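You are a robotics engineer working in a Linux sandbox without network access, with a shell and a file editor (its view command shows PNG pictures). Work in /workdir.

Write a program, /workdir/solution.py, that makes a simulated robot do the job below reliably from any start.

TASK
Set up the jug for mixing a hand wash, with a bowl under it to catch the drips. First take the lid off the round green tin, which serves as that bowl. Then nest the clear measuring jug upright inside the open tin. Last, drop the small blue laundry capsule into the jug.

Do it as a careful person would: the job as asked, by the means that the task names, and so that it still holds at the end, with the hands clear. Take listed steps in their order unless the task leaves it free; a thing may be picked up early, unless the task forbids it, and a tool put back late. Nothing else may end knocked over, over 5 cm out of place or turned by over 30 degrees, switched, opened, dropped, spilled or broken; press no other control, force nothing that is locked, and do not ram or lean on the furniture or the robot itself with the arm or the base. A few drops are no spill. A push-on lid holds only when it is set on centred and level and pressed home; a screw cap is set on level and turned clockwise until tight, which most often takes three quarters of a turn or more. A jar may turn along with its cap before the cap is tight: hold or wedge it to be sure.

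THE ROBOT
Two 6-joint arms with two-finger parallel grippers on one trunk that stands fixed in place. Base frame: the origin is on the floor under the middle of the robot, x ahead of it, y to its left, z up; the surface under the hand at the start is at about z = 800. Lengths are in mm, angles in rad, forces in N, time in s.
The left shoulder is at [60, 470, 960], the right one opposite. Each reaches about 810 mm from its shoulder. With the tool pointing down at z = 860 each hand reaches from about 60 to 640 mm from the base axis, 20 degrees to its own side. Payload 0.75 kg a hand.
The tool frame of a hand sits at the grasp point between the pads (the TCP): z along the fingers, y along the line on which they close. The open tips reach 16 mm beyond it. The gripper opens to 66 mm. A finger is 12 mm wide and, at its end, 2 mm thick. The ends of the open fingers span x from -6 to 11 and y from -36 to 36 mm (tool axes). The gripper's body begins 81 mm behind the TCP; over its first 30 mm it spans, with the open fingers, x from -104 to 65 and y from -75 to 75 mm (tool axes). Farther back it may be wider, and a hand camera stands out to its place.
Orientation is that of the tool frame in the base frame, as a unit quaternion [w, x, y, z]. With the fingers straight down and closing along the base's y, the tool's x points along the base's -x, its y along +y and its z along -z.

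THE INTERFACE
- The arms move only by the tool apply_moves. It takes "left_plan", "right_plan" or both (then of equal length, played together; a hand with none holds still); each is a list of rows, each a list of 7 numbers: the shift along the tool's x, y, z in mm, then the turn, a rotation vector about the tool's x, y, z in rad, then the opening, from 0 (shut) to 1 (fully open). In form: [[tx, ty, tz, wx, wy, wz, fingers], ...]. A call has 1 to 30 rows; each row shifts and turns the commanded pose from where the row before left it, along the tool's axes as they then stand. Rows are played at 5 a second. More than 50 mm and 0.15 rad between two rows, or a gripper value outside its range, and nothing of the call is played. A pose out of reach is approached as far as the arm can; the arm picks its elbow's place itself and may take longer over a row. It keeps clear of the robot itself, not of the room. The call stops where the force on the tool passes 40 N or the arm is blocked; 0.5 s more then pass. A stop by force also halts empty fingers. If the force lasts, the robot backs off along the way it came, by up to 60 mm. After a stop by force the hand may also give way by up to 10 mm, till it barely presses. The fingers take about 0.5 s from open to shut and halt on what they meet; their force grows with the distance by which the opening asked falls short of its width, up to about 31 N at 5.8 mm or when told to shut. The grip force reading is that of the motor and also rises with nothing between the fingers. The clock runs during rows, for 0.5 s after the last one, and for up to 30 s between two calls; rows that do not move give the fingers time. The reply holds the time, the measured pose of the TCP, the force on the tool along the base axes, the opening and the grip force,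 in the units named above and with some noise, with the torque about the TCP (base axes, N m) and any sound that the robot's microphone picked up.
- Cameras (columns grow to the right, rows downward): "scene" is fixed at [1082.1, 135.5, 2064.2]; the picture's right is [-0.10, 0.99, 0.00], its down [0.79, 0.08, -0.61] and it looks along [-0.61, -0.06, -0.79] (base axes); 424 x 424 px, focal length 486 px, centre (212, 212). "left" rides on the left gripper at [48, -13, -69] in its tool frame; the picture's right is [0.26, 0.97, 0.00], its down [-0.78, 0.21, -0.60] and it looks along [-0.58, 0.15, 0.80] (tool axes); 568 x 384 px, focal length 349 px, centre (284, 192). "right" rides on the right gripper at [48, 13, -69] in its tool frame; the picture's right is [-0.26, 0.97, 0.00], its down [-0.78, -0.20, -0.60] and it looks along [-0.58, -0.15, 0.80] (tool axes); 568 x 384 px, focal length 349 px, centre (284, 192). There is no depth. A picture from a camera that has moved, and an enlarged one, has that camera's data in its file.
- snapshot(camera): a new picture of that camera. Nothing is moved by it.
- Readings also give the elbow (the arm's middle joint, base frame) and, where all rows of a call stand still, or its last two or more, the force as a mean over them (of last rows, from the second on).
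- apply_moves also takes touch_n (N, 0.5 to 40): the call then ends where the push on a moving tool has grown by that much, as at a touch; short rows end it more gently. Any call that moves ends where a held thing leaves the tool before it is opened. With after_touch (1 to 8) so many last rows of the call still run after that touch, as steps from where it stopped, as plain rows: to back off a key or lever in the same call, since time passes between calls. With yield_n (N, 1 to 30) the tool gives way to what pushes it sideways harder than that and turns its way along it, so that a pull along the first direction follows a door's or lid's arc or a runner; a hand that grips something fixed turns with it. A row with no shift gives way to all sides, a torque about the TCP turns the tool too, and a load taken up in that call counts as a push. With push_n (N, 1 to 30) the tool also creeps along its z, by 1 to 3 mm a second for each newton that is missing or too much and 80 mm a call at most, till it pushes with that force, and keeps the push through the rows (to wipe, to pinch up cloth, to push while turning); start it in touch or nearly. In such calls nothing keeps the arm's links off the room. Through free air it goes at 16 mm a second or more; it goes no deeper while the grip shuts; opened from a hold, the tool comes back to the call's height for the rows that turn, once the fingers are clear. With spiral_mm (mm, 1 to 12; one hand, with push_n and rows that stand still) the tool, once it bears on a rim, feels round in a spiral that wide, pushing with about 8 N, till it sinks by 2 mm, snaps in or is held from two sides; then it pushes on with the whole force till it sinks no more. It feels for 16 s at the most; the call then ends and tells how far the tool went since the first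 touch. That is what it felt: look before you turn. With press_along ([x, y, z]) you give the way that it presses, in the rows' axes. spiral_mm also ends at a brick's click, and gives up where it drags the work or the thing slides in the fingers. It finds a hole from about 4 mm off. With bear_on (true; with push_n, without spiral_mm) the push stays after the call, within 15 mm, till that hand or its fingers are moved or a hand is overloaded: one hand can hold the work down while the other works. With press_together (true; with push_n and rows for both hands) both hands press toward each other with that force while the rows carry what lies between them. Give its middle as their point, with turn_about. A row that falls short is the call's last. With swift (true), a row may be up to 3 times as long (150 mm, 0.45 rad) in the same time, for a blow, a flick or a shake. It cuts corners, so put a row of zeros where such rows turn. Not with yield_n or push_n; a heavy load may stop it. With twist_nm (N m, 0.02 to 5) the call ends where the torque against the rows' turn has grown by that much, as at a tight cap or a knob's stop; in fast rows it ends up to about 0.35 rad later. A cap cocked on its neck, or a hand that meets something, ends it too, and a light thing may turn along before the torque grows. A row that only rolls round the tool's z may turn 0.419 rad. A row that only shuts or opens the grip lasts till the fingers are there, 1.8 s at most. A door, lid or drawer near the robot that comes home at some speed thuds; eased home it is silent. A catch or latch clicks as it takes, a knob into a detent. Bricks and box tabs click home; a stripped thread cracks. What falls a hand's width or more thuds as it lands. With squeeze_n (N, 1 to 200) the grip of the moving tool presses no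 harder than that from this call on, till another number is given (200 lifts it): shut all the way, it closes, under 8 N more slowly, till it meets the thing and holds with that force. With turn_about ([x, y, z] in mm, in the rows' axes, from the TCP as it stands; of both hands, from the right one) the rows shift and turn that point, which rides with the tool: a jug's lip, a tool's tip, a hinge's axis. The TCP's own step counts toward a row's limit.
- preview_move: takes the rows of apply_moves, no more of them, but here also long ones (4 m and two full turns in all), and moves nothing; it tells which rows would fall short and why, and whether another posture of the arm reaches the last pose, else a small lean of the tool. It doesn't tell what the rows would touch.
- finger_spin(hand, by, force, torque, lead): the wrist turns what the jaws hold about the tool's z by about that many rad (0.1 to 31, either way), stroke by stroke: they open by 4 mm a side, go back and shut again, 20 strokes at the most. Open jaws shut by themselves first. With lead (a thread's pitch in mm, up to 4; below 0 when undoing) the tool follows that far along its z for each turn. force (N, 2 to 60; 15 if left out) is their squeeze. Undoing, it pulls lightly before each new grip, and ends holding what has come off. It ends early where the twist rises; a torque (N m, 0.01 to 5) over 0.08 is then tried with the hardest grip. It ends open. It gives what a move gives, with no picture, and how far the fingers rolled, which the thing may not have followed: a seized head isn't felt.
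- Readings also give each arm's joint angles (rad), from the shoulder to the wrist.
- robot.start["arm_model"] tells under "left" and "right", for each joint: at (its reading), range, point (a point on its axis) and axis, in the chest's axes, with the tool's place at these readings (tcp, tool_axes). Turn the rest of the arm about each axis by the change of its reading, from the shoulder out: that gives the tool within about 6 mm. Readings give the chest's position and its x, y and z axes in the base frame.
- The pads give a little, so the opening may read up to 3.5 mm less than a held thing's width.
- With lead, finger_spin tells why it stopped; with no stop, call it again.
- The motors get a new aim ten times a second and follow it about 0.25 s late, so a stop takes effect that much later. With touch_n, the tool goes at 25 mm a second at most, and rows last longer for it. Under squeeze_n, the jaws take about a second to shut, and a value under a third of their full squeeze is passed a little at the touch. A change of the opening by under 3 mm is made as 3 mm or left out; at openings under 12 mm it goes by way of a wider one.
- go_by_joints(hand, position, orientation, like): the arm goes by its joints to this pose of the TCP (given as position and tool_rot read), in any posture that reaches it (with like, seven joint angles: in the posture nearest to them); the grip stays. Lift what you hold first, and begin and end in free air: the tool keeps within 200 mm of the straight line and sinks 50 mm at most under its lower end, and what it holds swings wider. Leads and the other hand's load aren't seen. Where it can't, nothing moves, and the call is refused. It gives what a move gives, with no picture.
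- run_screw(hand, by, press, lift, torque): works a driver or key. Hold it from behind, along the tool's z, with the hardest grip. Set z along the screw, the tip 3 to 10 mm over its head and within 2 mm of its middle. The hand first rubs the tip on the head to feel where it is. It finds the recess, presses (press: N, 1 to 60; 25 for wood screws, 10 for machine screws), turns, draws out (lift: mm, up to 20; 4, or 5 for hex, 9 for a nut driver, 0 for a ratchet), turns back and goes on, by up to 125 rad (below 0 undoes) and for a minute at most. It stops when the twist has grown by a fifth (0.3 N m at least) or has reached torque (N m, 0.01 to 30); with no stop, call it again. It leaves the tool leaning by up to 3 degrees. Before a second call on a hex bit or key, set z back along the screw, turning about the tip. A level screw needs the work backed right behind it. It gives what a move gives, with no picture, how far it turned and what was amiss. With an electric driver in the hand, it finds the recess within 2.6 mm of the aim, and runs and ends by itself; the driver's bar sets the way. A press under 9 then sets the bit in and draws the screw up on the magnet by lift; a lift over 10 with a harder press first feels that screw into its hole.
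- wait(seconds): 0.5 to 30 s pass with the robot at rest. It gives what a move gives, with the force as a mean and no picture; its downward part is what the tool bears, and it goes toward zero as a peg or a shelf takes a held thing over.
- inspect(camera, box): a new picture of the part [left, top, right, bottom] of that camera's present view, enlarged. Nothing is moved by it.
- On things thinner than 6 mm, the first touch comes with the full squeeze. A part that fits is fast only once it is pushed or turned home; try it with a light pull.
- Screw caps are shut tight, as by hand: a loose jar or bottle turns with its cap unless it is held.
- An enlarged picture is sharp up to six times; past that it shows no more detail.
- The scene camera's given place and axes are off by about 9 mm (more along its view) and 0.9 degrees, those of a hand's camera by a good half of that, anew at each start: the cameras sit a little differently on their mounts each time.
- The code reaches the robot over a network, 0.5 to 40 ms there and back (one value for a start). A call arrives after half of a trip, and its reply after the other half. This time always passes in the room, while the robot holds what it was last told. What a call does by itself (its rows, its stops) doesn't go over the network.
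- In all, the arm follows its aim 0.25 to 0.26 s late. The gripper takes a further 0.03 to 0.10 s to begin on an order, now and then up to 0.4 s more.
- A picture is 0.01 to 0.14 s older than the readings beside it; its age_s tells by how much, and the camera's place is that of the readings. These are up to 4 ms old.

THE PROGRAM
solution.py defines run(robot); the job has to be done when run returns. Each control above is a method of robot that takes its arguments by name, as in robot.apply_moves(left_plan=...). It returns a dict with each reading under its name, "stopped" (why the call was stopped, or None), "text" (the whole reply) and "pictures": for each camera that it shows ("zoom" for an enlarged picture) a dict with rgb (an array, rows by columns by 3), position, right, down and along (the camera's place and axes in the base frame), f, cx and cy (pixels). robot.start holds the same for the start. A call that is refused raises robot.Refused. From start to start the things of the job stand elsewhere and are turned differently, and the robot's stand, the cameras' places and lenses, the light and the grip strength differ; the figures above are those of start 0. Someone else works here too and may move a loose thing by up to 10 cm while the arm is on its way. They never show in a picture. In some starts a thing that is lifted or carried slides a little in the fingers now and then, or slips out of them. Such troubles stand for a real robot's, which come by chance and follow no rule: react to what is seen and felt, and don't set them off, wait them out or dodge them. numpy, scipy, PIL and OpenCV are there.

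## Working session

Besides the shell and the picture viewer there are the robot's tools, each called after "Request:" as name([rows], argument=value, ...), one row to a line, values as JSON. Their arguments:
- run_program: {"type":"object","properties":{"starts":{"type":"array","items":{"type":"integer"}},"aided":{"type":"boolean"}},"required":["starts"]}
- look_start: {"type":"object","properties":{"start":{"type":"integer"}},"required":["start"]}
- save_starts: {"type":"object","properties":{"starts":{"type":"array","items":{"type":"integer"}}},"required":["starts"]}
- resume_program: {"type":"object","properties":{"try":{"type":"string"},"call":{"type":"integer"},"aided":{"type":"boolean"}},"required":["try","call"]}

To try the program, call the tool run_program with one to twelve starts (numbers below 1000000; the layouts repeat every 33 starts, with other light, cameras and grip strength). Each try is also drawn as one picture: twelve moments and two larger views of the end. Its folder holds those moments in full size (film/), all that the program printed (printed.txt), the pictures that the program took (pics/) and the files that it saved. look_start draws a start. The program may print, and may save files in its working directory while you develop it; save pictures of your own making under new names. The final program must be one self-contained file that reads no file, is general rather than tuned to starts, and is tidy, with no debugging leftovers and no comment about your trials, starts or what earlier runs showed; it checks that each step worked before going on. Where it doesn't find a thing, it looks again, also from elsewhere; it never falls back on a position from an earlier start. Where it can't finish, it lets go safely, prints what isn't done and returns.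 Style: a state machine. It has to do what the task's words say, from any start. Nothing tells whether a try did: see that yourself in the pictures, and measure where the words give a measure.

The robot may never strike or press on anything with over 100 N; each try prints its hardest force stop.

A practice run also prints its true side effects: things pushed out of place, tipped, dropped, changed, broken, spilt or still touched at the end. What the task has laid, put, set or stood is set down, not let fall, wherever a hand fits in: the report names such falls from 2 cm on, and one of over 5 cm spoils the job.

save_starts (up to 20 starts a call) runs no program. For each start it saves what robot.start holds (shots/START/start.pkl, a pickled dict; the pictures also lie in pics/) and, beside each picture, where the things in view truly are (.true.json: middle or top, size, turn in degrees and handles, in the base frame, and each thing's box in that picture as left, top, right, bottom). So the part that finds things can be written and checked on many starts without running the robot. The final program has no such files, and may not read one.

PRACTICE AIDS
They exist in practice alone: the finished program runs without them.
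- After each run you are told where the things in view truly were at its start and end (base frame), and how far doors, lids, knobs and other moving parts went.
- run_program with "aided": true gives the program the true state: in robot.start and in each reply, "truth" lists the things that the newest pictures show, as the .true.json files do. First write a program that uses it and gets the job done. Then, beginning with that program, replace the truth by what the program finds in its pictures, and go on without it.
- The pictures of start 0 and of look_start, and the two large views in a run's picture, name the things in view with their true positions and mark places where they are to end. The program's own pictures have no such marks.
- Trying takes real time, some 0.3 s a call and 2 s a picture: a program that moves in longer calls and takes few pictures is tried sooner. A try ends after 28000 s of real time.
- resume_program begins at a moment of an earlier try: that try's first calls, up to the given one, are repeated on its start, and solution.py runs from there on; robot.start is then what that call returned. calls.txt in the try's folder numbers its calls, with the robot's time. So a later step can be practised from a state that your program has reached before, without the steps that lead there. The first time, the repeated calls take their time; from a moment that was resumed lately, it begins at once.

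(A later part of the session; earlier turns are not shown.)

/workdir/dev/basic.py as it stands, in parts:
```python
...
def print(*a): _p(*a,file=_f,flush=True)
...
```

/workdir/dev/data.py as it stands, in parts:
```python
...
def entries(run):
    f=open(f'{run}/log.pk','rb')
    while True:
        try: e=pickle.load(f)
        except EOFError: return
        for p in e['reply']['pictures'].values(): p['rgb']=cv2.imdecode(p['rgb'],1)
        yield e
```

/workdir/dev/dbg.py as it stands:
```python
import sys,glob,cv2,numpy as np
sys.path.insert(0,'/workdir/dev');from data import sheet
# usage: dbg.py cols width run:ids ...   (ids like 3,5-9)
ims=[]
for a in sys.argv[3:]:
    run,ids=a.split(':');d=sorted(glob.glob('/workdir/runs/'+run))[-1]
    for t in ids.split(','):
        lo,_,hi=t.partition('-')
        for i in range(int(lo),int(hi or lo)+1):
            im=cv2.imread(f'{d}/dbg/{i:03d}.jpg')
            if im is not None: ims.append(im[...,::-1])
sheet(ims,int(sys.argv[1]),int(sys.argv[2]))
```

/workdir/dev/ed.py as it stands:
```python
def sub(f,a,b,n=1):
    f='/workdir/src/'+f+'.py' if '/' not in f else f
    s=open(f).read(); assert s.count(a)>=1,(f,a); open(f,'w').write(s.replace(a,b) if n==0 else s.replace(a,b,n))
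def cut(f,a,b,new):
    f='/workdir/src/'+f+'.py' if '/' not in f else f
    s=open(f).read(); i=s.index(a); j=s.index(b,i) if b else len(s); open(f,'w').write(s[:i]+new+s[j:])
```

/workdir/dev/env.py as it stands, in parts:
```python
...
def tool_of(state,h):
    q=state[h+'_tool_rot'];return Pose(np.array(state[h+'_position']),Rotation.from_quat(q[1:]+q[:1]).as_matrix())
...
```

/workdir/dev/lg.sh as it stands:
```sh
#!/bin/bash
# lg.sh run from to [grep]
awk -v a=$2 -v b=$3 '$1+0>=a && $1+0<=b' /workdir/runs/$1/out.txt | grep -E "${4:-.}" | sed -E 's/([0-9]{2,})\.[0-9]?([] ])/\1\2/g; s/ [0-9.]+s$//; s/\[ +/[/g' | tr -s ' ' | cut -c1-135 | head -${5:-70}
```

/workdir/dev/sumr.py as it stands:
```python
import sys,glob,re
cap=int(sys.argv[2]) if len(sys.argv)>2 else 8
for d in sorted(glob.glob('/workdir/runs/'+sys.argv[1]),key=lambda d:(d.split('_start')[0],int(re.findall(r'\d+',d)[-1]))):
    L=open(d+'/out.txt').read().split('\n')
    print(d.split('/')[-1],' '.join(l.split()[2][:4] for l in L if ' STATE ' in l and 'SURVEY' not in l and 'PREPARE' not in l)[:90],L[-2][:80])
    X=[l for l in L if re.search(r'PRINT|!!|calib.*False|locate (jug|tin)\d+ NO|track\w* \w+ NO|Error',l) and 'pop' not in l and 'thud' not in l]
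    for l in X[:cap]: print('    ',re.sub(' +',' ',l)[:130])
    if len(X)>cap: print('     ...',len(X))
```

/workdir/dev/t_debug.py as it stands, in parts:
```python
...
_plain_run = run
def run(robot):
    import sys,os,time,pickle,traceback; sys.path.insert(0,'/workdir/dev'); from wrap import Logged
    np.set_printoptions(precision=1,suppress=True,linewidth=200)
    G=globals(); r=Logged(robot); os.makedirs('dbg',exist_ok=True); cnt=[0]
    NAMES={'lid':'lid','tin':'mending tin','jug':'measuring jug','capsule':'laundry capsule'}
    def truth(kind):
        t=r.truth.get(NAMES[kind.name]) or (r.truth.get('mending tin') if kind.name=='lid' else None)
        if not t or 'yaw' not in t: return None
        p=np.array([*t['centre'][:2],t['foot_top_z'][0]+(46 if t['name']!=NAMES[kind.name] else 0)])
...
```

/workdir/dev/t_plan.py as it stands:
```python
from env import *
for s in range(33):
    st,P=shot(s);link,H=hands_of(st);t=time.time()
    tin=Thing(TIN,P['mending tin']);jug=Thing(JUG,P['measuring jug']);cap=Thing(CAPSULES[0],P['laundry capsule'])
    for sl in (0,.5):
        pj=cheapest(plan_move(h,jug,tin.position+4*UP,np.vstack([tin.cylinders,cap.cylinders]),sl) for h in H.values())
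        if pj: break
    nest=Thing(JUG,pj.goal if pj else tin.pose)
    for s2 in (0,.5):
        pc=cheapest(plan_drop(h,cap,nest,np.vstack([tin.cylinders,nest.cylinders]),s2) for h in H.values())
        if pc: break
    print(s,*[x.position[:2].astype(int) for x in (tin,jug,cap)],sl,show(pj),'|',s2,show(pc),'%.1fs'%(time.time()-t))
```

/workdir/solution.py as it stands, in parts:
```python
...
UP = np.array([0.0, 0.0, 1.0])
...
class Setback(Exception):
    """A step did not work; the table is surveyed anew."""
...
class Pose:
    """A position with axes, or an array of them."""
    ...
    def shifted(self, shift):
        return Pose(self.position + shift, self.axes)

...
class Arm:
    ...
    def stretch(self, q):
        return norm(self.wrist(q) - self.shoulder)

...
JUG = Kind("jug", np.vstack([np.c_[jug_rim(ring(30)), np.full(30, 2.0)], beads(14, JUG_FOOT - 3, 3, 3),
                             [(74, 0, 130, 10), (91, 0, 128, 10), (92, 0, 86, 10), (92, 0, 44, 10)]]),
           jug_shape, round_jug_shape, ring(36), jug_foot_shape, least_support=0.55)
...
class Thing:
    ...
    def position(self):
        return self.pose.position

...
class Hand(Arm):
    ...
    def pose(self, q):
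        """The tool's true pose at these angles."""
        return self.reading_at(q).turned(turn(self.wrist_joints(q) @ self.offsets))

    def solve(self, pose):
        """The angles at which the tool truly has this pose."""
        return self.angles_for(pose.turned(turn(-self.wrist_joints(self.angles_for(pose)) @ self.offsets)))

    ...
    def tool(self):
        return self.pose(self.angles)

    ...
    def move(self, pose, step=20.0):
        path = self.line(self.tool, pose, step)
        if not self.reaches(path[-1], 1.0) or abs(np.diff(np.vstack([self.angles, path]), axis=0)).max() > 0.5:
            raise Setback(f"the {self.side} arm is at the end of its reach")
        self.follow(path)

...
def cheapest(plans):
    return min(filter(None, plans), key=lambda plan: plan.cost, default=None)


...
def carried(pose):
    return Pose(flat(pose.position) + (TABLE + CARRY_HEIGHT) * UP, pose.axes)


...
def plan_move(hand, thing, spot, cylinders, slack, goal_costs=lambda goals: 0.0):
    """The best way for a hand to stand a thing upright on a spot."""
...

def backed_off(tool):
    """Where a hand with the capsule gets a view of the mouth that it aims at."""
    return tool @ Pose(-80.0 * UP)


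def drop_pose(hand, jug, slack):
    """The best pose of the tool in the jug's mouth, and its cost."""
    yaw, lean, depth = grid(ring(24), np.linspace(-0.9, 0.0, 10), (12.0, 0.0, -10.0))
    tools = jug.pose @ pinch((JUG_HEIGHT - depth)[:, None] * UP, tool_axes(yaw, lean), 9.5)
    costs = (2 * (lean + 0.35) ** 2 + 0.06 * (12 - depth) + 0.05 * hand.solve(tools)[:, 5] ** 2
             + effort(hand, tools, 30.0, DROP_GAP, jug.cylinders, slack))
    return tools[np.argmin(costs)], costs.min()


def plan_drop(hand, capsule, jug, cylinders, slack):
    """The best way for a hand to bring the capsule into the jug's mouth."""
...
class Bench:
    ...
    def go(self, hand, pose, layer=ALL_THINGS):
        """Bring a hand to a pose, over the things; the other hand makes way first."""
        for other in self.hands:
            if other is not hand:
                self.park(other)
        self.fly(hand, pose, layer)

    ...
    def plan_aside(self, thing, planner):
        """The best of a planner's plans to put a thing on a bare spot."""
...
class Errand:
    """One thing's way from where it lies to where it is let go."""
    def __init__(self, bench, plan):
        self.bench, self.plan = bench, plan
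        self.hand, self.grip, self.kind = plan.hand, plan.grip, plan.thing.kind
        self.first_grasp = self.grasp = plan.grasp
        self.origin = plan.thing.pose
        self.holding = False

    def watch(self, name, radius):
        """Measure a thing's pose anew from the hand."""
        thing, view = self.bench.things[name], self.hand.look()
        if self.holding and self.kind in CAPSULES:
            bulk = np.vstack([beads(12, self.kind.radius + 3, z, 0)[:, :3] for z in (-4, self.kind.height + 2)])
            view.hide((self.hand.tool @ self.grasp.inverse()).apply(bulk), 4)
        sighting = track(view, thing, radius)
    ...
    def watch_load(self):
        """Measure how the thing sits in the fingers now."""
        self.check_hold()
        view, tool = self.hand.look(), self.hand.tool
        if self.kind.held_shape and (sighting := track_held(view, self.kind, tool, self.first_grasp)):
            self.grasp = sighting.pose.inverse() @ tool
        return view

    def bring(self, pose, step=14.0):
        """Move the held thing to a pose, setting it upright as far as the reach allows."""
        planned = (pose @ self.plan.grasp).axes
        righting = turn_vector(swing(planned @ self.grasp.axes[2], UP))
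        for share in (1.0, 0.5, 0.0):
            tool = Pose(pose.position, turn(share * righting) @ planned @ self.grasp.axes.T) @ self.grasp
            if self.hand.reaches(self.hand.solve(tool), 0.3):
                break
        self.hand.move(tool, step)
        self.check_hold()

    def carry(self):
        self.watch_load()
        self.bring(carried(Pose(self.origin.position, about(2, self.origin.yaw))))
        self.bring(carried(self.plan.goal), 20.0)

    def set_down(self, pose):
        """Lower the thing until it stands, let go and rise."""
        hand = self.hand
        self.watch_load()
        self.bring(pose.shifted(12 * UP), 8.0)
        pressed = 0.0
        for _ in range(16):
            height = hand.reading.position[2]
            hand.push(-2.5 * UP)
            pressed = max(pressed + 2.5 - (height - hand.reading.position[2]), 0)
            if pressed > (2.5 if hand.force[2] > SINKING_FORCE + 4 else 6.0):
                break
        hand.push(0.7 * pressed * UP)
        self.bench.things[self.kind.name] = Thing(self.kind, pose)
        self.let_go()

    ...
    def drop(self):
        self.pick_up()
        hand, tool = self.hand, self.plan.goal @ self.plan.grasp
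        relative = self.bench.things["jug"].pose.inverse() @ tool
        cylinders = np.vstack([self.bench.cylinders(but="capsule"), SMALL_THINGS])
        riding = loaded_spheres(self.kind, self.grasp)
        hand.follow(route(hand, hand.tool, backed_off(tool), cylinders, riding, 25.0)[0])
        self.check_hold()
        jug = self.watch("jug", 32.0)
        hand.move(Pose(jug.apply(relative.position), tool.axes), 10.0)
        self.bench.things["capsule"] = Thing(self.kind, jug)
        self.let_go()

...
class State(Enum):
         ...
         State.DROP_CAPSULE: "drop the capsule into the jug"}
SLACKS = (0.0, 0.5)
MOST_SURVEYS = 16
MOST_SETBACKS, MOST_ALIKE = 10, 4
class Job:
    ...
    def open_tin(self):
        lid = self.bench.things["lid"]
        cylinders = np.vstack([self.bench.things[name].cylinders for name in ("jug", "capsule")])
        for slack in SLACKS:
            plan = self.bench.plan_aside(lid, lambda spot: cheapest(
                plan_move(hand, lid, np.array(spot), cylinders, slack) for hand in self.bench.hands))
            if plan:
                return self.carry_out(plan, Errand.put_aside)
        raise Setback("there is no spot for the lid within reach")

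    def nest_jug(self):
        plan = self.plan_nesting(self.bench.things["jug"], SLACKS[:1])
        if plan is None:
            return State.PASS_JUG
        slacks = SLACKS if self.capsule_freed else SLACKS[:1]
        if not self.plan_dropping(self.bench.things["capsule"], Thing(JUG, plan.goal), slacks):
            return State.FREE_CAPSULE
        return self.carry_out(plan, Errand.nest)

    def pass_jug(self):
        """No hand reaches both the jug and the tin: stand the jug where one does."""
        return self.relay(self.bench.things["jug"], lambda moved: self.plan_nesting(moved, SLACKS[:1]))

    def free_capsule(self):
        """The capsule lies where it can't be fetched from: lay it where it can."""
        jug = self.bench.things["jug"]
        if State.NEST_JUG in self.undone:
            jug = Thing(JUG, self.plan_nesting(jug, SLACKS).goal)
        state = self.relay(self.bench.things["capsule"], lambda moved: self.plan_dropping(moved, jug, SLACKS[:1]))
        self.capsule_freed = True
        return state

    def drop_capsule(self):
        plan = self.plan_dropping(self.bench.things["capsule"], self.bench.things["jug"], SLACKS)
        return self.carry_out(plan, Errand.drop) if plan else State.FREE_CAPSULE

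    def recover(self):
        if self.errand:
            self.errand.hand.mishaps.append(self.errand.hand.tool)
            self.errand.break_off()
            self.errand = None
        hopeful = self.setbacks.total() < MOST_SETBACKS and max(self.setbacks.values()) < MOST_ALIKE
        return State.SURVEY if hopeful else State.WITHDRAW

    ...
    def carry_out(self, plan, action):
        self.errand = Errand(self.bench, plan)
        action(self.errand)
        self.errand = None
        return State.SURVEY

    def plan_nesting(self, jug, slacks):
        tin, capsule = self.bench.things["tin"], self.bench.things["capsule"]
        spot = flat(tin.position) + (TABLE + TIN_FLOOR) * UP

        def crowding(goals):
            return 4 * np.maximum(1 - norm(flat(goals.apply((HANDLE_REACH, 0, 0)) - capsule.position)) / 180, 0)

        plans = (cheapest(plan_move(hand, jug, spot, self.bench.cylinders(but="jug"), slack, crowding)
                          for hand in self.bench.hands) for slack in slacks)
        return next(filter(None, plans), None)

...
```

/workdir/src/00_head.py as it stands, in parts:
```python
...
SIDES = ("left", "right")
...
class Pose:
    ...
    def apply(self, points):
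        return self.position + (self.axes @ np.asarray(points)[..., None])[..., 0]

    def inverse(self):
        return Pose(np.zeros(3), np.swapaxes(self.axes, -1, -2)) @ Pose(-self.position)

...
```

```bash
cd /workdir && python3 dev/sumr.py '015*'; for s in 1 16 31 26; do dev/lg.sh 015_start$s 0 400 'PLAN' | cut -c1-80; done; n=$(grep -m1 'held thing left' runs/015_start16/out.txt | cut -d' ' -f1); dev/lg.sh 015_start16 $((n-5)) $((n+10)) 'move|grip|jug'
```

```text
015_start1 OPEN NEST PASS NEST FREE NEST PASS RECO NEST PASS NEST DROP WITH 255 END t=452
     145 #50 track jug0 NO 0.20/0.74 [312.9 87. 814.6] tilt 1.2 yaw -156 err [-12.5 59.6 14.6] 0.6s
     145 PRINT PASS_JUG: the jug is no longer where it was
     214 #84 track_held jug0 NO 0.54/0.48 [ 454.9 -131.1 894.7] tilt 2.4 yaw -106 err [ 5.9 3.9 23.7] 0.3s
     216 #86 track_held jug0 NO 0.54/0.48 [ 452.9 -135. 872.7] tilt 0.9 yaw -106 err [ 5.9 1.9 21.7] 0.3s
     218 #88 track_held jug0 NO 0.35/0.52 [ 457.4 -128.9 849.3] tilt 3.7 yaw -107 err [ 9.4 7. 24.3] 0.3s
     219 #90 track_held jug0 NO 0.54/0.48 [ 456. -131.4 848. ] tilt 2.4 yaw -106 err [ 9. 4.5 24. ] 0.3s
015_start16 OPEN NEST PASS RECO NEST PASS NEST DROP WITH 199 END t=385
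     75 !! ['stopped in row 7 (left hand): the held thing left the tool; the commanded pose is now the measured one']
     75 PRINT PASS_JUG: the left arm stopped: stopped in row 7 (left hand): the held thing left the tool; the commanded pose is now the
015_start26 OPEN NEST FREE NEST DROP RECO DROP WITH 179 END t=315
     146 #59 track capsule0 NO 0.00/1.00 [ 313. -299.1 799.1] tilt 0.1 yaw 17 err [-82. -39.1 -0.9] 0.3s
     146 PRINT DROP_CAPSULE: the capsule is no longer where it was
015_start31 OPEN NEST DROP RECO DROP WITH 157 END t=275
     113 #48 track jug0 NO 0.77/0.11 [ 367.8 -106.5 805. ] tilt 1.1 yaw -82 err [-3.2 1.6 1. ] 1.8s
     113 PRINT DROP_CAPSULE: the jug is no longer where it was
21 PLAN put_aside lid right cost 0.0 lean -0.16 az -98 goal [370 -310 800] q [0.
57 PLAN put_aside jug left cost 1.6 lean -0.20 az -91 goal [320 90 800] q [-1. 0
97 PLAN put_aside capsule left cost 7.3 lean 0.30 az 90 goal [290 -90 800] q [-0
141 PLAN put_aside jug left cost 3.6 lean -0.20 az -91 goal [360 90 800] q [-1. 
160 PLAN put_aside jug left cost 2.9 lean -0.20 az -91 goal [390 70 800] q [-1.1
195 PLAN nest jug right cost 1.1 lean -0.55 az -40 goal [447 -133 804 ] q [1. 0.
232 PLAN drop capsule right cost 1.7 lean -0.15 az 180 goal [455 -133 928] q [1.
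23 PLAN put_aside lid right cost 0.0 lean -0.14 az 142 goal [420 -330 800] q [0.
61 PLAN put_aside jug left cost 1.7 lean -0.20 az -91 goal [350 90 800] q [-0.9 
92 PLAN put_aside jug left cost 1.8 lean -0.20 az -91 goal [350 90 800] q [-0.9 
130 PLAN nest jug right cost 0.9 lean -0.56 az 60 goal [423 -133 804 ] q [1.1 0.
171 PLAN drop capsule left cost 5.6 lean -0.60 az -11 goal [429 -136 950] q [-0.
19 PLAN put_aside lid right cost 0.0 lean -0.15 az 158 goal [450 -280 800] q [0.
57 PLAN nest jug left cost 2.6 lean -0.56 az 139 goal [363 -102 804 ] q [-1. 0.6
99 PLAN drop capsule right cost 5.9 lean -0.75 az -124 goal [380 -97 930] q [0.4
134 PLAN drop capsule right cost 5.5 lean -0.60 az -124 goal [374 -96 929] q [0.
23 PLAN put_aside lid right cost 0.2 lean -0.30 az -98 goal [490 -220 800] q [0.
63 PLAN put_aside capsule right cost 8.1 lean -0.60 az 68 goal [320 -310 800] q 
106 PLAN nest jug left cost 0.6 lean -0.56 az 80 goal [422 -40 804 ] q [-0.6 0.1
141 PLAN drop capsule right cost 1.9 lean -0.15 az 0 goal [418 -39 927] q [0.5 0
156 PLAN drop capsule right cost 2.5 lean 0.00 az 0 goal [422 -41 928] q [0.5 0.
70 move l [301 246 931] miss [-0.6 -1.2 -0.2] F [2.1 -1.8 6.6] gap 43 str 363
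71 #25 track jug0 ok 0.68/0.43 [354 223 800] tilt 0.3 yaw -113 err [-3.2 -4.8 0.1]
72 grip 0.0 3.7 [300 245 930]
73 move l [300 245 948] miss [-0.4 -0.1 -1.8] F [0.3 -0.8 -10] gap 3.5 str 372
74 #26 track_held jug0 ok 0.67/0.64 [357 231 815] tilt 3.9 yaw -113 err [-1.7 0.5 11]
76 grip 34 34 [297 244 1016]
78 grip 66 66 [297 244 1083]
83 #31 locate_nested jug0 NO 0.18/0.60 [434 -124 801] tilt 0.7 yaw -126 err [144 -397 1.4]
```

View /workdir/runs/015_start16/film.png

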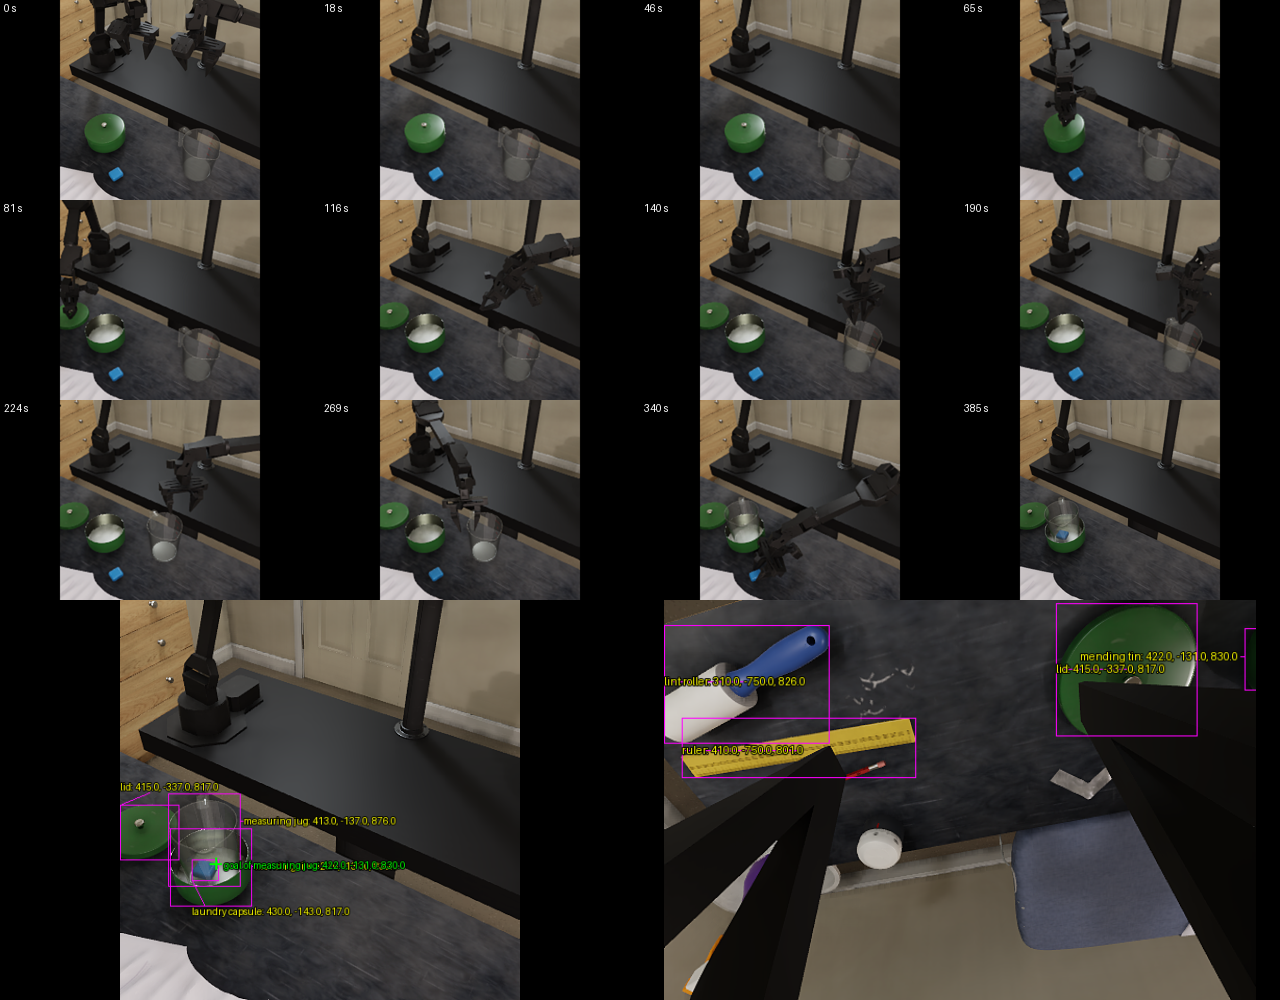

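```bash
cd /workdir/dev && cat > held.py <<'E'
from env import *
for run in sorted(glob.glob('/workdir/runs/'+sys.argv[1])):
  ref=None;out=[]
  for e in entries(run):
    s=[s for s in SIDES if e['state'][s+'_finger_gap']<9]
    if not s:
        if out: print(os.path.basename(run),' '.join(out))
        ref=None;out=[];J0=e['truth'].get('measuring jug');continue
    s=s[0];T=tool_of(e['state'],s)
    if ref is None: ref=T.inverse().apply(np.array(J0['centre']));out.append('n%d %s g%.1f F%.0f'%(e['n'],s[0],e['state'][s+'_finger_gap'],e['state'][s+'_finger_force']))
    t=[t for t in e['reply'].get('truth',[]) if t['name']=='measuring jug']
    if e['name']=='snapshot' and t: out.append('%d:%s'%(t[0]['foot_top_z'][0]-800,(T.inverse().apply(np.array(t[0]['centre']))-ref).round().astype(int).tolist()))
    if e['reply'].get('stopped'): out.append('STOP g%.1f F%.0f'%(e['state'][s+'_finger_gap'],e['state'][s+'_finger_force']))
E
python3 held.py '01[45]*' | sed 's/, /,/g'; cd ..; python3 dev/dbg.py 3 480 '015_start1:82,83,84' '015_start31:48,59' '015_start16:26'
```

```text
014_start18 n88 l g2.6 F33 10:[-1,-7,-2] 80:[-1,-8,-3]
014_start18 n266 r g5.0 F33 5:[-9,4,-8] 79:[-9,5,-10] 83:[-8,6,-9] 85:[-9,5,-9] 52:[-10,5,-10] 54:[-10,5,-10] 58:[-9,5,-9] 24:[-11,4,-10] 24:[-10,4,-10] 34:[-10,4,-10] 34:[-9,4,-10]
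015_start1 n68 l g3.0 F33 13:[4,2,-2] 97:[5,3,-3]
015_start1 n171 l g3.0 F33 11:[5,1,-3] 95:[7,0,-2]
015_start1 n205 r g5.5 F33 8:[-3,-1,-3] 72:[-16,-1,1] 77:[-16,-2,1] 71:[-16,-3,0] 51:[-16,-5,1] 25:[-15,-5,1] 24:[-15,-6,2]
015_start16 n72 l g3.7 F29 4:[3,1,5] STOP g0.0 F23
015_start16 n103 l g3.5 F29 22:[1,0,-1] 93:[10,3,2]
015_start16 n142 r g5.3 F29 7:[-3,3,-2] 82:[1,4,0] 94:[1,4,0] 69:[1,4,1] 41:[1,4,0] 40:[0,5,1]
015_start26 n117 l g4.8 F32 13:[-5,3,-4] 84:[-8,-2,-5] 53:[-7,-1,-6] 30:[-7,-1,-5] 29:[-7,0,-5]
015_start31 n68 l g4.2 F27 10:[2,0,0] 95:[6,4,-4] 97:[7,4,-4] 61:[6,3,-5] 40:[6,3,-4] 40:[6,3,-4]
```

View /workdir/v/a.png

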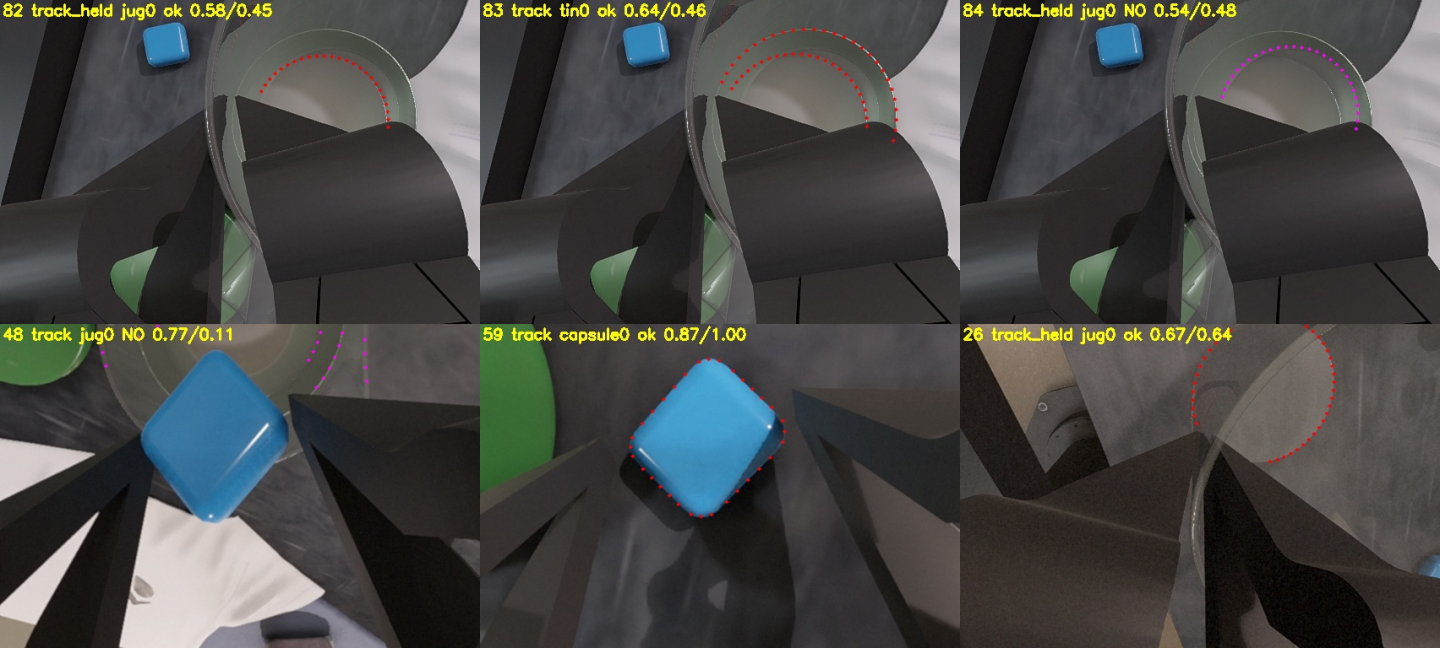

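```bash
cd /workdir/dev && cat > /tmp/e8.py <<'E'
from ed import *
f='50_plans'
cut(f,'def backed_off','def drop_pose','''def viewpoint(hand, tool):
    """A pose from which a hand sees past the capsule to where its tool is to go."""
    poses = [tool @ Pose(np.array([20.0, y, -85.0])) for y in (-55.0, 55.0)]
    return min(poses, key=lambda pose: hand.stretch(hand.solve(pose)))


''')
sub(f,'backed_off(tool)','viewpoint(hand, tool)')
f='70_errand'
sub(f,'backed_off(tool)','viewpoint(hand, tool)')
sub(f,'''        hand.move(Pose(jug.apply(relative.position), tool.axes), 10.0)
''','''        for distance in (55.0, 0.0):
            hand.move(Pose(jug.apply(relative.position), tool.axes) @ Pose(-distance * UP), 10.0)
''')
sub(f,'''        planned = (pose @ self.plan.grasp).axes
''','''        pose = pose.shifted(self.sag * UP)
        planned = (pose @ self.plan.grasp).axes
''')
sub(f,'''        self.holding = False

''','''        self.holding = False

    @property
    def sag(self):
        """By how much the hand was lower than it read when it took the thing."""
        return np.clip(self.origin.position[2] - self.plan.thing.position[2], 0.0, 15.0)

''')
sub(f,'''        self.bring(carried(self.plan.goal), 20.0)
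''','''        self.watch_load()
        self.bring(carried(self.plan.goal), 20.0)
''')
sub(f,'range(16)','range(22)')
f='80_job'
sub(f,'SLACKS = (0.0, 0.5)\n','''ROOMY, NORMAL, TIGHT = -0.6, 0.0, 0.5       # how much of the arms' reserves a plan spends
''')
cut(f,'    def nest_jug','    def recover','''    def nest_jug(self):
        plan = self.plan_nesting(self.bench.things["jug"], NORMAL)
        if plan is None:
            return State.PASS_JUG
        slack = TIGHT if self.capsule_freed else NORMAL
        if not self.plan_dropping(Thing(JUG, plan.goal), self.bench.things["capsule"], slack):
            return State.FREE_CAPSULE
        return self.carry_out(plan, Errand.nest)

    def pass_jug(self):
        """No hand reaches both the jug and the tin: stand the jug where one does."""
        return self.relay(self.bench.things["jug"], self.plan_nesting)

    def free_capsule(self):
        """The capsule lies where it can't be fetched from: lay it where it can."""
        jug = self.bench.things["jug"]
        if State.NEST_JUG in self.undone:
            jug = Thing(JUG, self.plan_nesting(jug, NORMAL).goal)
        state = self.relay(self.bench.things["capsule"], partial(self.plan_dropping, jug))
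        self.capsule_freed = True
        return state

    def drop_capsule(self):
        for slack in (NORMAL, TIGHT):
            if plan := self.plan_dropping(self.bench.things["jug"], self.bench.things["capsule"], slack):
                return self.carry_out(plan, Errand.drop)
        return State.FREE_CAPSULE

''')
sub(f,'for slack in SLACKS:\n            plan = self','for slack in (NORMAL, TIGHT):\n            plan = self')
sub(f,'def plan_nesting(self, jug, slacks)','def plan_nesting(self, jug, slack)')
cut(f,'        plans = (cheapest(plan_move(hand, jug','def run(robot)','''        cylinders = self.bench.cylinders(but="jug")
        return cheapest(plan_move(hand, jug, spot, cylinders, slack, crowding) for hand in self.bench.hands)

    def plan_dropping(self, jug, capsule, slack):
        cylinders = np.vstack([jug.cylinders] + [self.bench.things[name].cylinders for name in ("tin", "lid")])
        return cheapest(plan_drop(hand, capsule, jug, cylinders, slack) for hand in self.bench.hands)

    def relay(self, thing, plan_next):
        """Put a thing down on a spot from which the next step has a plan."""
        cylinders = self.bench.cylinders(but=thing.kind.name)

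        def planner(slack, next_slack, spot):
            plan = cheapest(plan_move(hand, thing, np.array(spot), cylinders, slack) for hand in self.bench.hands)
            following = plan and plan_next(Thing(thing.kind, plan.goal), next_slack)
            return following and replace(plan, cost=plan.cost + 2 * following.cost)

        for slacks in ((NORMAL, ROOMY), (TIGHT, ROOMY), (TIGHT, NORMAL)):
            if plan := self.bench.plan_aside(thing, partial(planner, *slacks)):
                return self.carry_out(plan, Errand.put_aside)
        raise Setback(f"the {thing.kind.name} is out of reach")


''')
E
python3 - < /tmp/e8.py; cd ..; cat src/*.py dev/t_debug.py > solution.py; grep -n SLACKS solution.py; python3 -m pyflakes solution.py 2>&1 | head -5; cd dev; python3 t_plan.py | awk '/---|0.5 [lr]/'
```

```text
python3.13: No module named pyflakes
4 [320 -86] [299 169] [432 130] 0 l c 0.5 l-0.50 az  80 q5 -1.8 | 0 l c 2.6 l-0.15 az   0 q5  1.9 0.0s
6 [ 320 -167] [271 104] [437  10] 0 r c 0.5 l-0.56 az  89 q5  2.0 | 0 r c 2.5 l 0.30 az -90 q5 -0.3 0.1s
10 [ 320 -187] [371  69] [ 465 -173] 0 r c 0.5 l-0.56 az  90 q5 -2.5 | 0 r c 1.7 l-0.30 az 180 q5  1.1 0.0s
14 [ 370 -204] [324 139] [ 525 -140] 0.5 r c 1.7 l-0.56 az 100 q5 -2.4 | 0 r c 2.3 l 0.15 az   0 q5  0.6 0.1s
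16 [ 422 -130] [357 227] [530   8] 0.5       ---       | 0 l c 5.7 l-0.60 az -11 q5  2.7 0.1s
18 [ 420 -146] [461 118] [ 532 -123] 0.5       ---       | 0.5       ---       0.1s
24 [ 420 -248] [384  35] [ 569 -213] 0 r c 0.5 l-0.50 az  79 q5  1.9 | 0 r c 3.1 l-0.45 az   0 q5  1.4 0.0s
25 [470 -97] [444 125] [571 135] 0.5       ---       | 0 l c 4.5 l-0.45 az   0 q5  2.3 0.0s
27 [ 401 -130] [363 117] [517 102] 0.5 r c 1.7 l-0.56 az-119 q5 -2.5 | 0 l c 4.5 l-0.30 az  90 q5  2.7 0.0s
30 [440 -80] [474 161] [508  52] 0.5 l c 2.0 l-0.56 az -80 q5  2.1 | 0 l c 4.4 l-0.45 az -79 q5 -2.1 0.1s
31 [ 370 -105] [436  97] [501 -87] 0 l c 1.3 l-0.56 az  99 q5  2.2 | 0.5       ---       0.1s
```

Request:
run_program(starts=[102,104,106,108,110,113,119,124,126,129], aided=true)

```text
start 102: the program did not end by itself; ended at 111 s after 60 calls; force stops 0; side effects: none; picture: runs/016_start102/film.png
truly, at the start (base frame, mm): mending tin middle [370.0, -147.0, 830.0], turned -90.0 degrees; measuring jug middle [337.0, 138.0, 872.0], turned 44.0 degrees; laundry capsule middle [502.0, -40.0, 809.0], turned 159.0 degrees; lid middle [370.0, -147.0, 863.0], turned -90.0 degrees; thread spool middle [470.0, 253.0, 821.0], turned -90.0 degrees
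truly, at the end (base frame, mm): mending tin middle [370.0, -147.0, 830.0], turned -90.0 degrees; measuring jug middle [341.0, 68.0, 872.0], turned 41.0 degrees; laundry capsule middle [502.0, -40.0, 809.0], turned 159.0 degrees; thread spool middle [470.0, 253.0, 821.0], turned -90.0 degrees; lid middle [497.0, -296.0, 817.0], turned -97.0 degrees

start 104: the program ran to its end; ended at 247 s after 123 calls; force stops 0; side effects: none; picture: runs/016_start104/film.png
truly, at the start (base frame, mm): mending tin middle [370.0, 41.0, 830.0], turned -90.0 degrees; measuring jug middle [313.0, 424.0, 872.0], turned -177.0 degrees; laundry capsule middle [440.0, 161.0, 809.0], turned 46.0 degrees; thread spool middle [470.0, 441.0, 821.0], turned -90.0 degrees; lid middle [370.0, 41.0, 863.0], turned -90.0 degrees; lint roller middle [310.0, -700.0, 826.0], turned -78.0 degrees; ruler middle [410.0, -700.0, 801.0], turned -94.0 degrees; pencil middle [470.0, -680.0, 804.0], turned -81.0 degrees; dial middle [570.0, -640.0, 848.0], turned to 0.0 degrees (shut 0.0, open 355.0)
truly, at the end (base frame, mm): mending tin middle [369.0, 41.0, 830.0], turned -91.0 degrees; measuring jug middle [358.0, 34.0, 876.0], turned -150.0 degrees; laundry capsule middle [371.0, 42.0, 817.0], turned 83.0 degrees; lint roller middle [310.0, -700.0, 826.0], turned -78.0 degrees; ruler middle [410.0, -700.0, 801.0], turned -94.0 degrees; pencil middle [470.0, -680.0, 804.0], turned -81.0 degrees; dial middle [570.0, -640.0, 848.0], turned to 0.0 degrees (shut 0.0, open 355.0)
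truly, parts that move: dial turns from 0 (shut) to 355 (open) degrees: 0 at the start, 0 to 0 on the way, 0 at the end

start 106: the program ran to its end; ended at 223 s after 125 calls; force stops 0; side effects: none; picture: runs/016_start106/film.png
truly, at the start (base frame, mm): mending tin middle [320.0, -9.0, 830.0], turned -90.0 degrees; measuring jug middle [391.0, 250.0, 872.0], turned -167.0 degrees; laundry capsule middle [437.0, -31.0, 809.0], turned 49.0 degrees; thread spool middle [420.0, 391.0, 821.0], turned -90.0 degrees; lid middle [320.0, -9.0, 863.0], turned -90.0 degrees; chevron reflector middle [504.0, -380.0, 800.0], its own corners [[477.0, -342.0, 800.0], [477.0, -418.0, 800.0], [540.0, -380.0, 800.0], [540.0, -380.0, 800.0]], 100% lying open; dial middle [520.0, -690.0, 848.0], turned to 0.0 degrees (shut 0.0, open 355.0)
truly, at the end (base frame, mm): mending tin middle [320.0, -10.0, 830.0], turned -90.0 degrees; measuring jug middle [308.0, -15.0, 876.0], turned -159.0 degrees; laundry capsule middle [306.0, 7.0, 829.0], turned 163.0 degrees; thread spool middle [420.0, 391.0, 821.0], turned -90.0 degrees; reflector strip middle [520.0, 510.0, 800.0], its own corners [[513.0, 581.0, 800.0], [503.0, 441.0, 800.0], [527.0, 439.0, 800.0], [537.0, 579.0, 800.0]], 100% lying open; dial middle [520.0, -690.0, 848.0], turned to 0.0 degrees (shut 0.0, open 355.0); chevron reflector middle [504.0, -380.0, 800.0], its own corners [[477.0, -342.0, 800.0], [477.0, -418.0, 800.0], [540.0, -380.0, 800.0], [540.0, -380.0, 800.0]], 100% lying open; lint roller middle [260.0, -750.0, 826.0], turned -78.0 degrees; pencil middle [420.0, -730.0, 804.0], turned -81.0 degrees; ruler middle [360.0, -750.0, 801.0], turned -94.0 degrees; lid middle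 [308.0, -211.0, 817.0], turned -86.0 degrees
truly, parts that move: dial turns from 0 (shut) to 355 (open) degrees: 0 at the start, 0 to 0 on the way, 0 at the end

start 108: the program ran to its end; ended at 444 s after 210 calls; force stops 0; side effects: none; picture: runs/016_start108/film.png
truly, at the start (base frame, mm): mending tin middle [370.0, 13.0, 830.0], turned -90.0 degrees; measuring jug middle [441.0, 264.0, 872.0], turned 120.0 degrees; laundry capsule middle [492.0, -10.0, 809.0], turned 72.0 degrees; lid middle [370.0, 13.0, 863.0], turned -90.0 degrees; thread spool middle [470.0, 413.0, 821.0], turned -90.0 degrees; chevron reflector middle [554.0, -380.0, 800.0], its own corners [[527.0, -342.0, 800.0], [527.0, -418.0, 800.0], [590.0, -380.0, 800.0], [590.0, -380.0, 800.0]], 100% lying open
truly, at the end (base frame, mm): mending tin middle [369.0, 12.0, 830.0], turned -90.0 degrees; measuring jug middle [370.0, 27.0, 876.0], turned 95.0 degrees; laundry capsule middle [376.0, 29.0, 817.0], turned 152.0 degrees; lint roller middle [310.0, -750.0, 826.0], turned -78.0 degrees
truly, parts that move: dial turns from 0 (shut) to 355 (open) degrees: 0 at the start, 0 to 0 on the way, 0 at the end
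FREE_CAPSULE: the right arm stopped: stopped in row 6 (right hand): the held thing left the tool; the commanded pose is now the measured one
FREE_CAPSULE: the capsule is out of reach

start 110: the program ran to its end; ended at 253 s after 127 calls; force stops 0; side effects: none; picture: runs/016_start110/film.png
truly, at the start (base frame, mm): mending tin middle [370.0, 35.0, 830.0], turned -90.0 degrees; measuring jug middle [303.0, 412.0, 872.0], turned 73.0 degrees; laundry capsule middle [379.0, 162.0, 809.0], turned 166.0 degrees; thread spool middle [470.0, 435.0, 821.0], turned -90.0 degrees; lid middle [370.0, 35.0, 863.0], turned -90.0 degrees; lint roller middle [310.0, -700.0, 826.0], turned -78.0 degrees; ruler middle [410.0, -700.0, 801.0], turned -94.0 degrees; pencil middle [470.0, -680.0, 804.0], turned -81.0 degrees; dial middle [570.0, -640.0, 848.0], turned to 0.0 degrees (shut 0.0, open 355.0)
truly, at the end (base frame, mm): mending tin middle [370.0, 34.0, 830.0], turned -90.0 degrees; measuring jug middle [384.0, 30.0, 876.0], turned -18.0 degrees; laundry capsule middle [383.0, 55.0, 817.0], turned 148.0 degrees; thread spool middle [470.0, 435.0, 821.0], turned -90.0 degrees; lint roller middle [310.0, -700.0, 826.0], turned -78.0 degrees; ruler middle [410.0, -700.0, 801.0], turned -94.0 degrees; pencil middle [470.0, -680.0, 804.0], turned -81.0 degrees; dial middle [570.0, -640.0, 848.0], turned to 0.0 degrees (shut 0.0, open 355.0)
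truly, parts that move: dial turns from 0 (shut) to 355 (open) degrees: 0 at the start, 0 to 0 on the way, 0 at the end

start 113: the program ran to its end; ended at 714 s after 319 calls; force stops 0; side effects: measuring jug tipped; picture: runs/016_start113/film.png
truly, at the start (base frame, mm): mending tin middle [370.0, -204.0, 830.0], turned -90.0 degrees; measuring jug middle [311.0, 136.0, 872.0], turned -162.0 degrees; laundry capsule middle [525.0, -140.0, 809.0], turned 6.0 degrees; lid middle [370.0, -204.0, 863.0], turned -90.0 degrees; thread spool middle [470.0, 196.0, 821.0], turned -90.0 degrees; chevron reflector middle [554.0, -330.0, 800.0], its own corners [[527.0, -292.0, 800.0], [527.0, -368.0, 800.0], [590.0, -330.0, 800.0], [590.0, -330.0, 800.0]], 100% lying open
truly, at the end (base frame, mm): mending tin middle [374.0, -209.0, 830.0], turned -92.0 degrees; measuring jug middle [344.0, -219.0, 881.0], turned -142.0 degrees; laundry capsule middle [525.0, -140.0, 809.0], turned 6.0 degrees; lid middle [356.0, -401.0, 817.0], turned -85.0 degrees; lint roller middle [310.0, -700.0, 826.0], turned -78.0 degrees; ruler middle [410.0, -700.0, 801.0], turned -94.0 degrees; pencil middle [470.0, -680.0, 804.0], turned -81.0 degrees; dial middle [570.0, -640.0, 848.0], turned to 0.0 degrees (shut 0.0, open 355.0)
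truly, parts that move: dial turns from 0 (shut) to 355 (open) degrees: 0 at the start, 0 to 0 on the way, 0 at the end
NEST_JUG: the right arm stopped: stopped in row 5 (right hand): the held thing left the tool; the commanded pose is now the measured one
NEST_JUG: the right arm stopped: stopped in row 14 (right hand): the held thing left the tool; the commanded pose is now the measured one
SURVEY: the jug is nowhere to be seen
SURVEY: the jug is nowhere to be seen
NEST_JUG: the jug is no longer where it was
NEST_JUG: the jug is no longer where it was
NEST_JUG: the jug is no longer where it was
NEST_JUG: the jug is no longer where it was
Not done: nest the jug in the tin.
Not done: drop the capsule into the jug.

start 119: the program ran to its end; ended at 260 s after 132 calls; force stops 0; side effects: none; picture: runs/016_start119/film.png
truly, at the start (base frame, mm): mending tin middle [370.0, -76.0, 830.0], turned -90.0 degrees; measuring jug middle [353.0, 104.0, 872.0], turned -89.0 degrees; laundry capsule middle [508.0, 12.0, 809.0], turned -7.0 degrees; lid middle [370.0, -76.0, 863.0], turned -90.0 degrees; thread spool middle [470.0, 324.0, 821.0], turned -90.0 degrees
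truly, at the end (base frame, mm): mending tin middle [370.0, -77.0, 830.0], turned -90.0 degrees; measuring jug middle [370.0, -93.0, 876.0], turned -93.0 degrees; laundry capsule middle [370.0, -65.0, 817.0], turned 66.0 degrees; thread spool middle [470.0, 324.0, 821.0], turned -90.0 degrees; pressing cloth middle [463.0, 699.0, 801.0], its own corners [[296.0, 816.0, 801.0], [300.0, 592.0, 801.0], [620.0, 591.0, 801.0], [616.0, 815.0, 801.0]], 100% lying open; lid middle [429.0, -258.0, 817.0], turned -93.0 degrees

start 124: the program ran to its end; ended at 241 s after 91 calls; force stops 0; side effects: none; picture: runs/016_start124/film.png
truly, at the start (base frame, mm): mending tin middle [470.0, -97.0, 830.0], turned -90.0 degrees; measuring jug middle [442.0, 139.0, 872.0], turned 100.0 degrees; laundry capsule middle [571.0, 135.0, 809.0], turned 178.0 degrees; lid middle [470.0, -97.0, 863.0], turned -90.0 degrees
truly, at the end (base frame, mm): mending tin middle [469.0, -97.0, 830.0], turned -90.0 degrees; measuring jug middle [442.0, 139.0, 872.0], turned 100.0 degrees; laundry capsule middle [571.0, 135.0, 809.0], turned 178.0 degrees
PASS_JUG: the jug is out of reach
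PASS_JUG: the jug is out of reach
PASS_JUG: the jug is out of reach
PASS_JUG: the jug is out of reach
Not done: nest the jug in the tin.
Not done: drop the capsule into the jug.

start 126: the program ran to its end; ended at 295 s after 153 calls; force stops 0; side effects: none; picture: runs/016_start126/film.png
truly, at the start (base frame, mm): mending tin middle [401.0, -130.0, 830.0], turned -90.0 degrees; measuring jug middle [371.0, 130.0, 872.0], turned 59.0 degrees; laundry capsule middle [517.0, 102.0, 809.0], turned 71.0 degrees; lid middle [401.0, -130.0, 863.0], turned -90.0 degrees; thread spool middle [501.0, 270.0, 821.0], turned -90.0 degrees
truly, at the end (base frame, mm): mending tin middle [401.0, -131.0, 830.0], turned -90.0 degrees; measuring jug middle [414.0, -125.0, 876.0], turned 29.0 degrees; laundry capsule middle [407.0, -115.0, 826.0], turned -92.0 degrees; lid middle [396.0, -389.0, 817.0], turned -86.0 degrees; lint roller middle [310.0, -750.0, 826.0], turned -78.0 degrees; ruler middle [410.0, -750.0, 801.0], turned -94.0 degrees
truly, parts that move: dial turns from 0 (shut) to 355 (open) degrees: 0 at the start, 0 to 0 on the way, 0 at the end
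PASS_JUG: the jug is no longer where it was

start 129: the program did not end by itself; ended at 96 s after 57 calls; force stops 0; side effects: none; picture: runs/016_start129/film.png
truly, at the start (base frame, mm): mending tin middle [440.0, -80.0, 830.0], turned -90.0 degrees; measuring jug middle [461.0, 163.0, 872.0], turned 175.0 degrees; laundry capsule middle [508.0, 52.0, 809.0], turned 175.0 degrees; lid middle [440.0, -80.0, 863.0], turned -90.0 degrees; thread spool middle [540.0, 320.0, 821.0], turned -90.0 degrees
truly, at the end (base frame, mm): mending tin middle [438.0, -81.0, 830.0], turned -90.0 degrees; measuring jug middle [461.0, 163.0, 872.0], turned 175.0 degrees; laundry capsule middle [508.0, 52.0, 809.0], turned 175.0 degrees; lid middle [441.0, -289.0, 817.0], turned -92.0 degrees; chevron reflector middle [554.0, -330.0, 800.0], its own corners [[527.0, -292.0, 800.0], [527.0, -368.0, 800.0], [590.0, -330.0, 800.0], [590.0, -330.0, 800.0]], 100% lying open
```

```bash
cd /workdir && python3 dev/sumr.py '016*' 3 | cut -c1-110; tail -2 runs/016_start102/out.txt | cut -c1-100; tail -3 runs/016_start102/printed.txt; tail -2 runs/016_start129/calls.txt; cd dev;  python3 held.py '016*' | sed 's/, /,/g' | cut -c1-150; cd ..; dev/lg.sh 016_start124 50 70 'STATE|PRINT'
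```

```text
016_start102 OPEN NEST 58   fly l [ 279.9  499.9 1150.4] miss [-0.7  1.4  2.4] q [ 0.1 -0.2  1.5  0.1  
016_start104 OPEN NEST DROP WITH 123 END t=247
     73 #29 track_held jug0 NO 0.41/0.57 [374.8 46. 899.3] tilt 1.4 yaw -153 err [ 6.6 5.2 -1.7] 0.3s
016_start106 OPEN NEST DROP WITH 125 END t=223
016_start108 OPEN NEST FREE RECO NEST FREE RECO NEST FREE NEST DROP WITH 210 END t=444
     73 !! ['stopped in row 6 (right hand): the held thing left the tool; the commanded pose is now the measur
     73 PRINT FREE_CAPSULE: the right arm stopped: stopped in row 6 (right hand): the held thing left the tool
     85 PRINT FREE_CAPSULE: the capsule is out of reach
     ... 4
016_start110 OPEN NEST DROP WITH 127 END t=253
     73 #28 track_held jug0 NO 0.50/0.77 [299.5 391.1 898.4] tilt 0.3 yaw 72 err [ 2.3 -5.7 0.4] 0.3s
     75 #29 track_held jug0 NO 0.37/0.71 [375.2 29.3 899.2] tilt 0.7 yaw -16 err [-4.5 -9.1 0.2] 0.3s
     77 #31 track_held jug0 NO 0.40/0.75 [369.7 25.5 892.4] tilt 2.1 yaw -17 err [ 1. -12.9 2.4] 0.3s
     ... 6
016_start113 OPEN NEST PASS NEST RECO NEST RECO RECO RECO NEST RECO NEST RECO NEST RECO NEST RECO WITH 319 END
     115 #45 track_held jug0 NO 0.17/0.70 [341.6 22.3 897.2] tilt 4.8 yaw -170 err [-5.3 10.4 51.2] 0.2s
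     116 !! ['stopped in row 5 (right hand): the held thing left the tool; the commanded pose is now the measu
     116 PRINT NEST_JUG: the right arm stopped: stopped in row 5 (right hand): the held thing left the tool; t
     ... 51
016_start119 OPEN NEST DROP WITH 132 END t=260
     73 #29 track_held jug0 NO 0.34/0.64 [377.5 -75. 894.6] tilt 2.3 yaw -95 err [-6.8 -7. -0.4] 0.3s
     75 #31 track_held jug0 NO 0.42/0.64 [361. -81.3 886.1] tilt 3.1 yaw -96 err [-8.2 -7.3 -0.9] 0.3s
016_start124 OPEN NEST PASS RECO NEST PASS RECO NEST PASS RECO NEST PASS RECO WITH 91 END t=241
     60 PRINT PASS_JUG: the jug is out of reach
     70 PRINT PASS_JUG: the jug is out of reach
     80 PRINT PASS_JUG: the jug is out of reach
     ... 6
016_start126 OPEN NEST PASS RECO NEST DROP WITH 153 END t=295
     67 #23 track jug0 NO 0.12/0.79 [369.9 129.4 796.5] tilt 5.9 yaw 56 err [44.6 68.6 -3.5] 0.6s
     67 PRINT PASS_JUG: the jug is no longer where it was
016_start129 OPEN 56   fly r [ 357.5 -185.  1034. ] miss [ 0.1 -0.6  1. ] q [0.5 0.3 1.5 0.6 1.3 0
57 PLAN nest jug right cost 2.3 lean -0.56 az -109 goal [ 377.3 -140.5  804. ] q [ 1.2  0.8  1.  -0.
58   fly l [ 279.9  499.9 1150.4] miss [-0.7  1.4  2.4] q [ 0.1 -0.2  1.5  0.1  1.9  0.1]
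56 95.3 s apply_moves
57 95.7 s snapshot
016_start104 n67 l g3.1 F33 13:[-1,2,0] 99:[-1,1,0] 101:[6,0,-2] 74:[5,0,-2] 46:[5,0,-2] 45:[5,0,-1]
016_start106 n70 l g3.2 F33 14:[5,1,-2] 96:[5,2,-2] 94:[3,2,-1] 95:[3,2,-1] 69:[3,2,-1] 42:[3,2,-1] 41:[3,2,0]
016_start108 n153 l g3.5 F33 9:[-1,2,0] 95:[-1,3,0] 93:[2,3,2] 89:[1,3,2] 71:[1,3,2] 40:[1,4,2] 40:[0,4,3]
016_start110 n69 l g3.1 F33 14:[-2,0,0] 98:[-3,-2,0] 99:[-7,-3,-3] 90:[-8,-4,-2] 71:[-8,-4,-3] 45:[-8,-4,-3] 44:[-8,-4,-1]
016_start113 n72 l g3.8 F22 15:[0,0,-2] 93:[3,3,-1] 95:[4,4,-1]
016_start113 n111 r g3.8 F22 13:[5,-2,0] 46:[13,14,32] STOP g0.0 F17
016_start113 n139 r g4.0 F22 18:[3,0,1] 103:[5,2,1] STOP g0.0 F17
016_start119 n67 l g4.9 F33 13:[-2,-5,-7] 96:[-2,-3,-7] 95:[-3,-5,-7] 87:[-4,-5,-6] 70:[-4,-6,-7] 45:[-5,-6,-7] 45:[-5,-6,-6]
016_start126 n94 r g4.3 F33 7:[-1,2,-2] 95:[-1,3,-1] 97:[5,2,-3] 75:[5,0,-3] 51:[4,1,-3] 50:[4,1,-2]
51 STATE SURVEY t=80
60 STATE NEST_JUG t=100
60 STATE PASS_JUG t=100
60 PRINT PASS_JUG: the jug is out of reach
60 STATE RECOVER t=100
60 STATE SURVEY t=100
70 STATE NEST_JUG t=147
70 STATE PASS_JUG t=147
70 PRINT PASS_JUG: the jug is out of reach
70 STATE RECOVER t=147
70 STATE SURVEY t=147
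```

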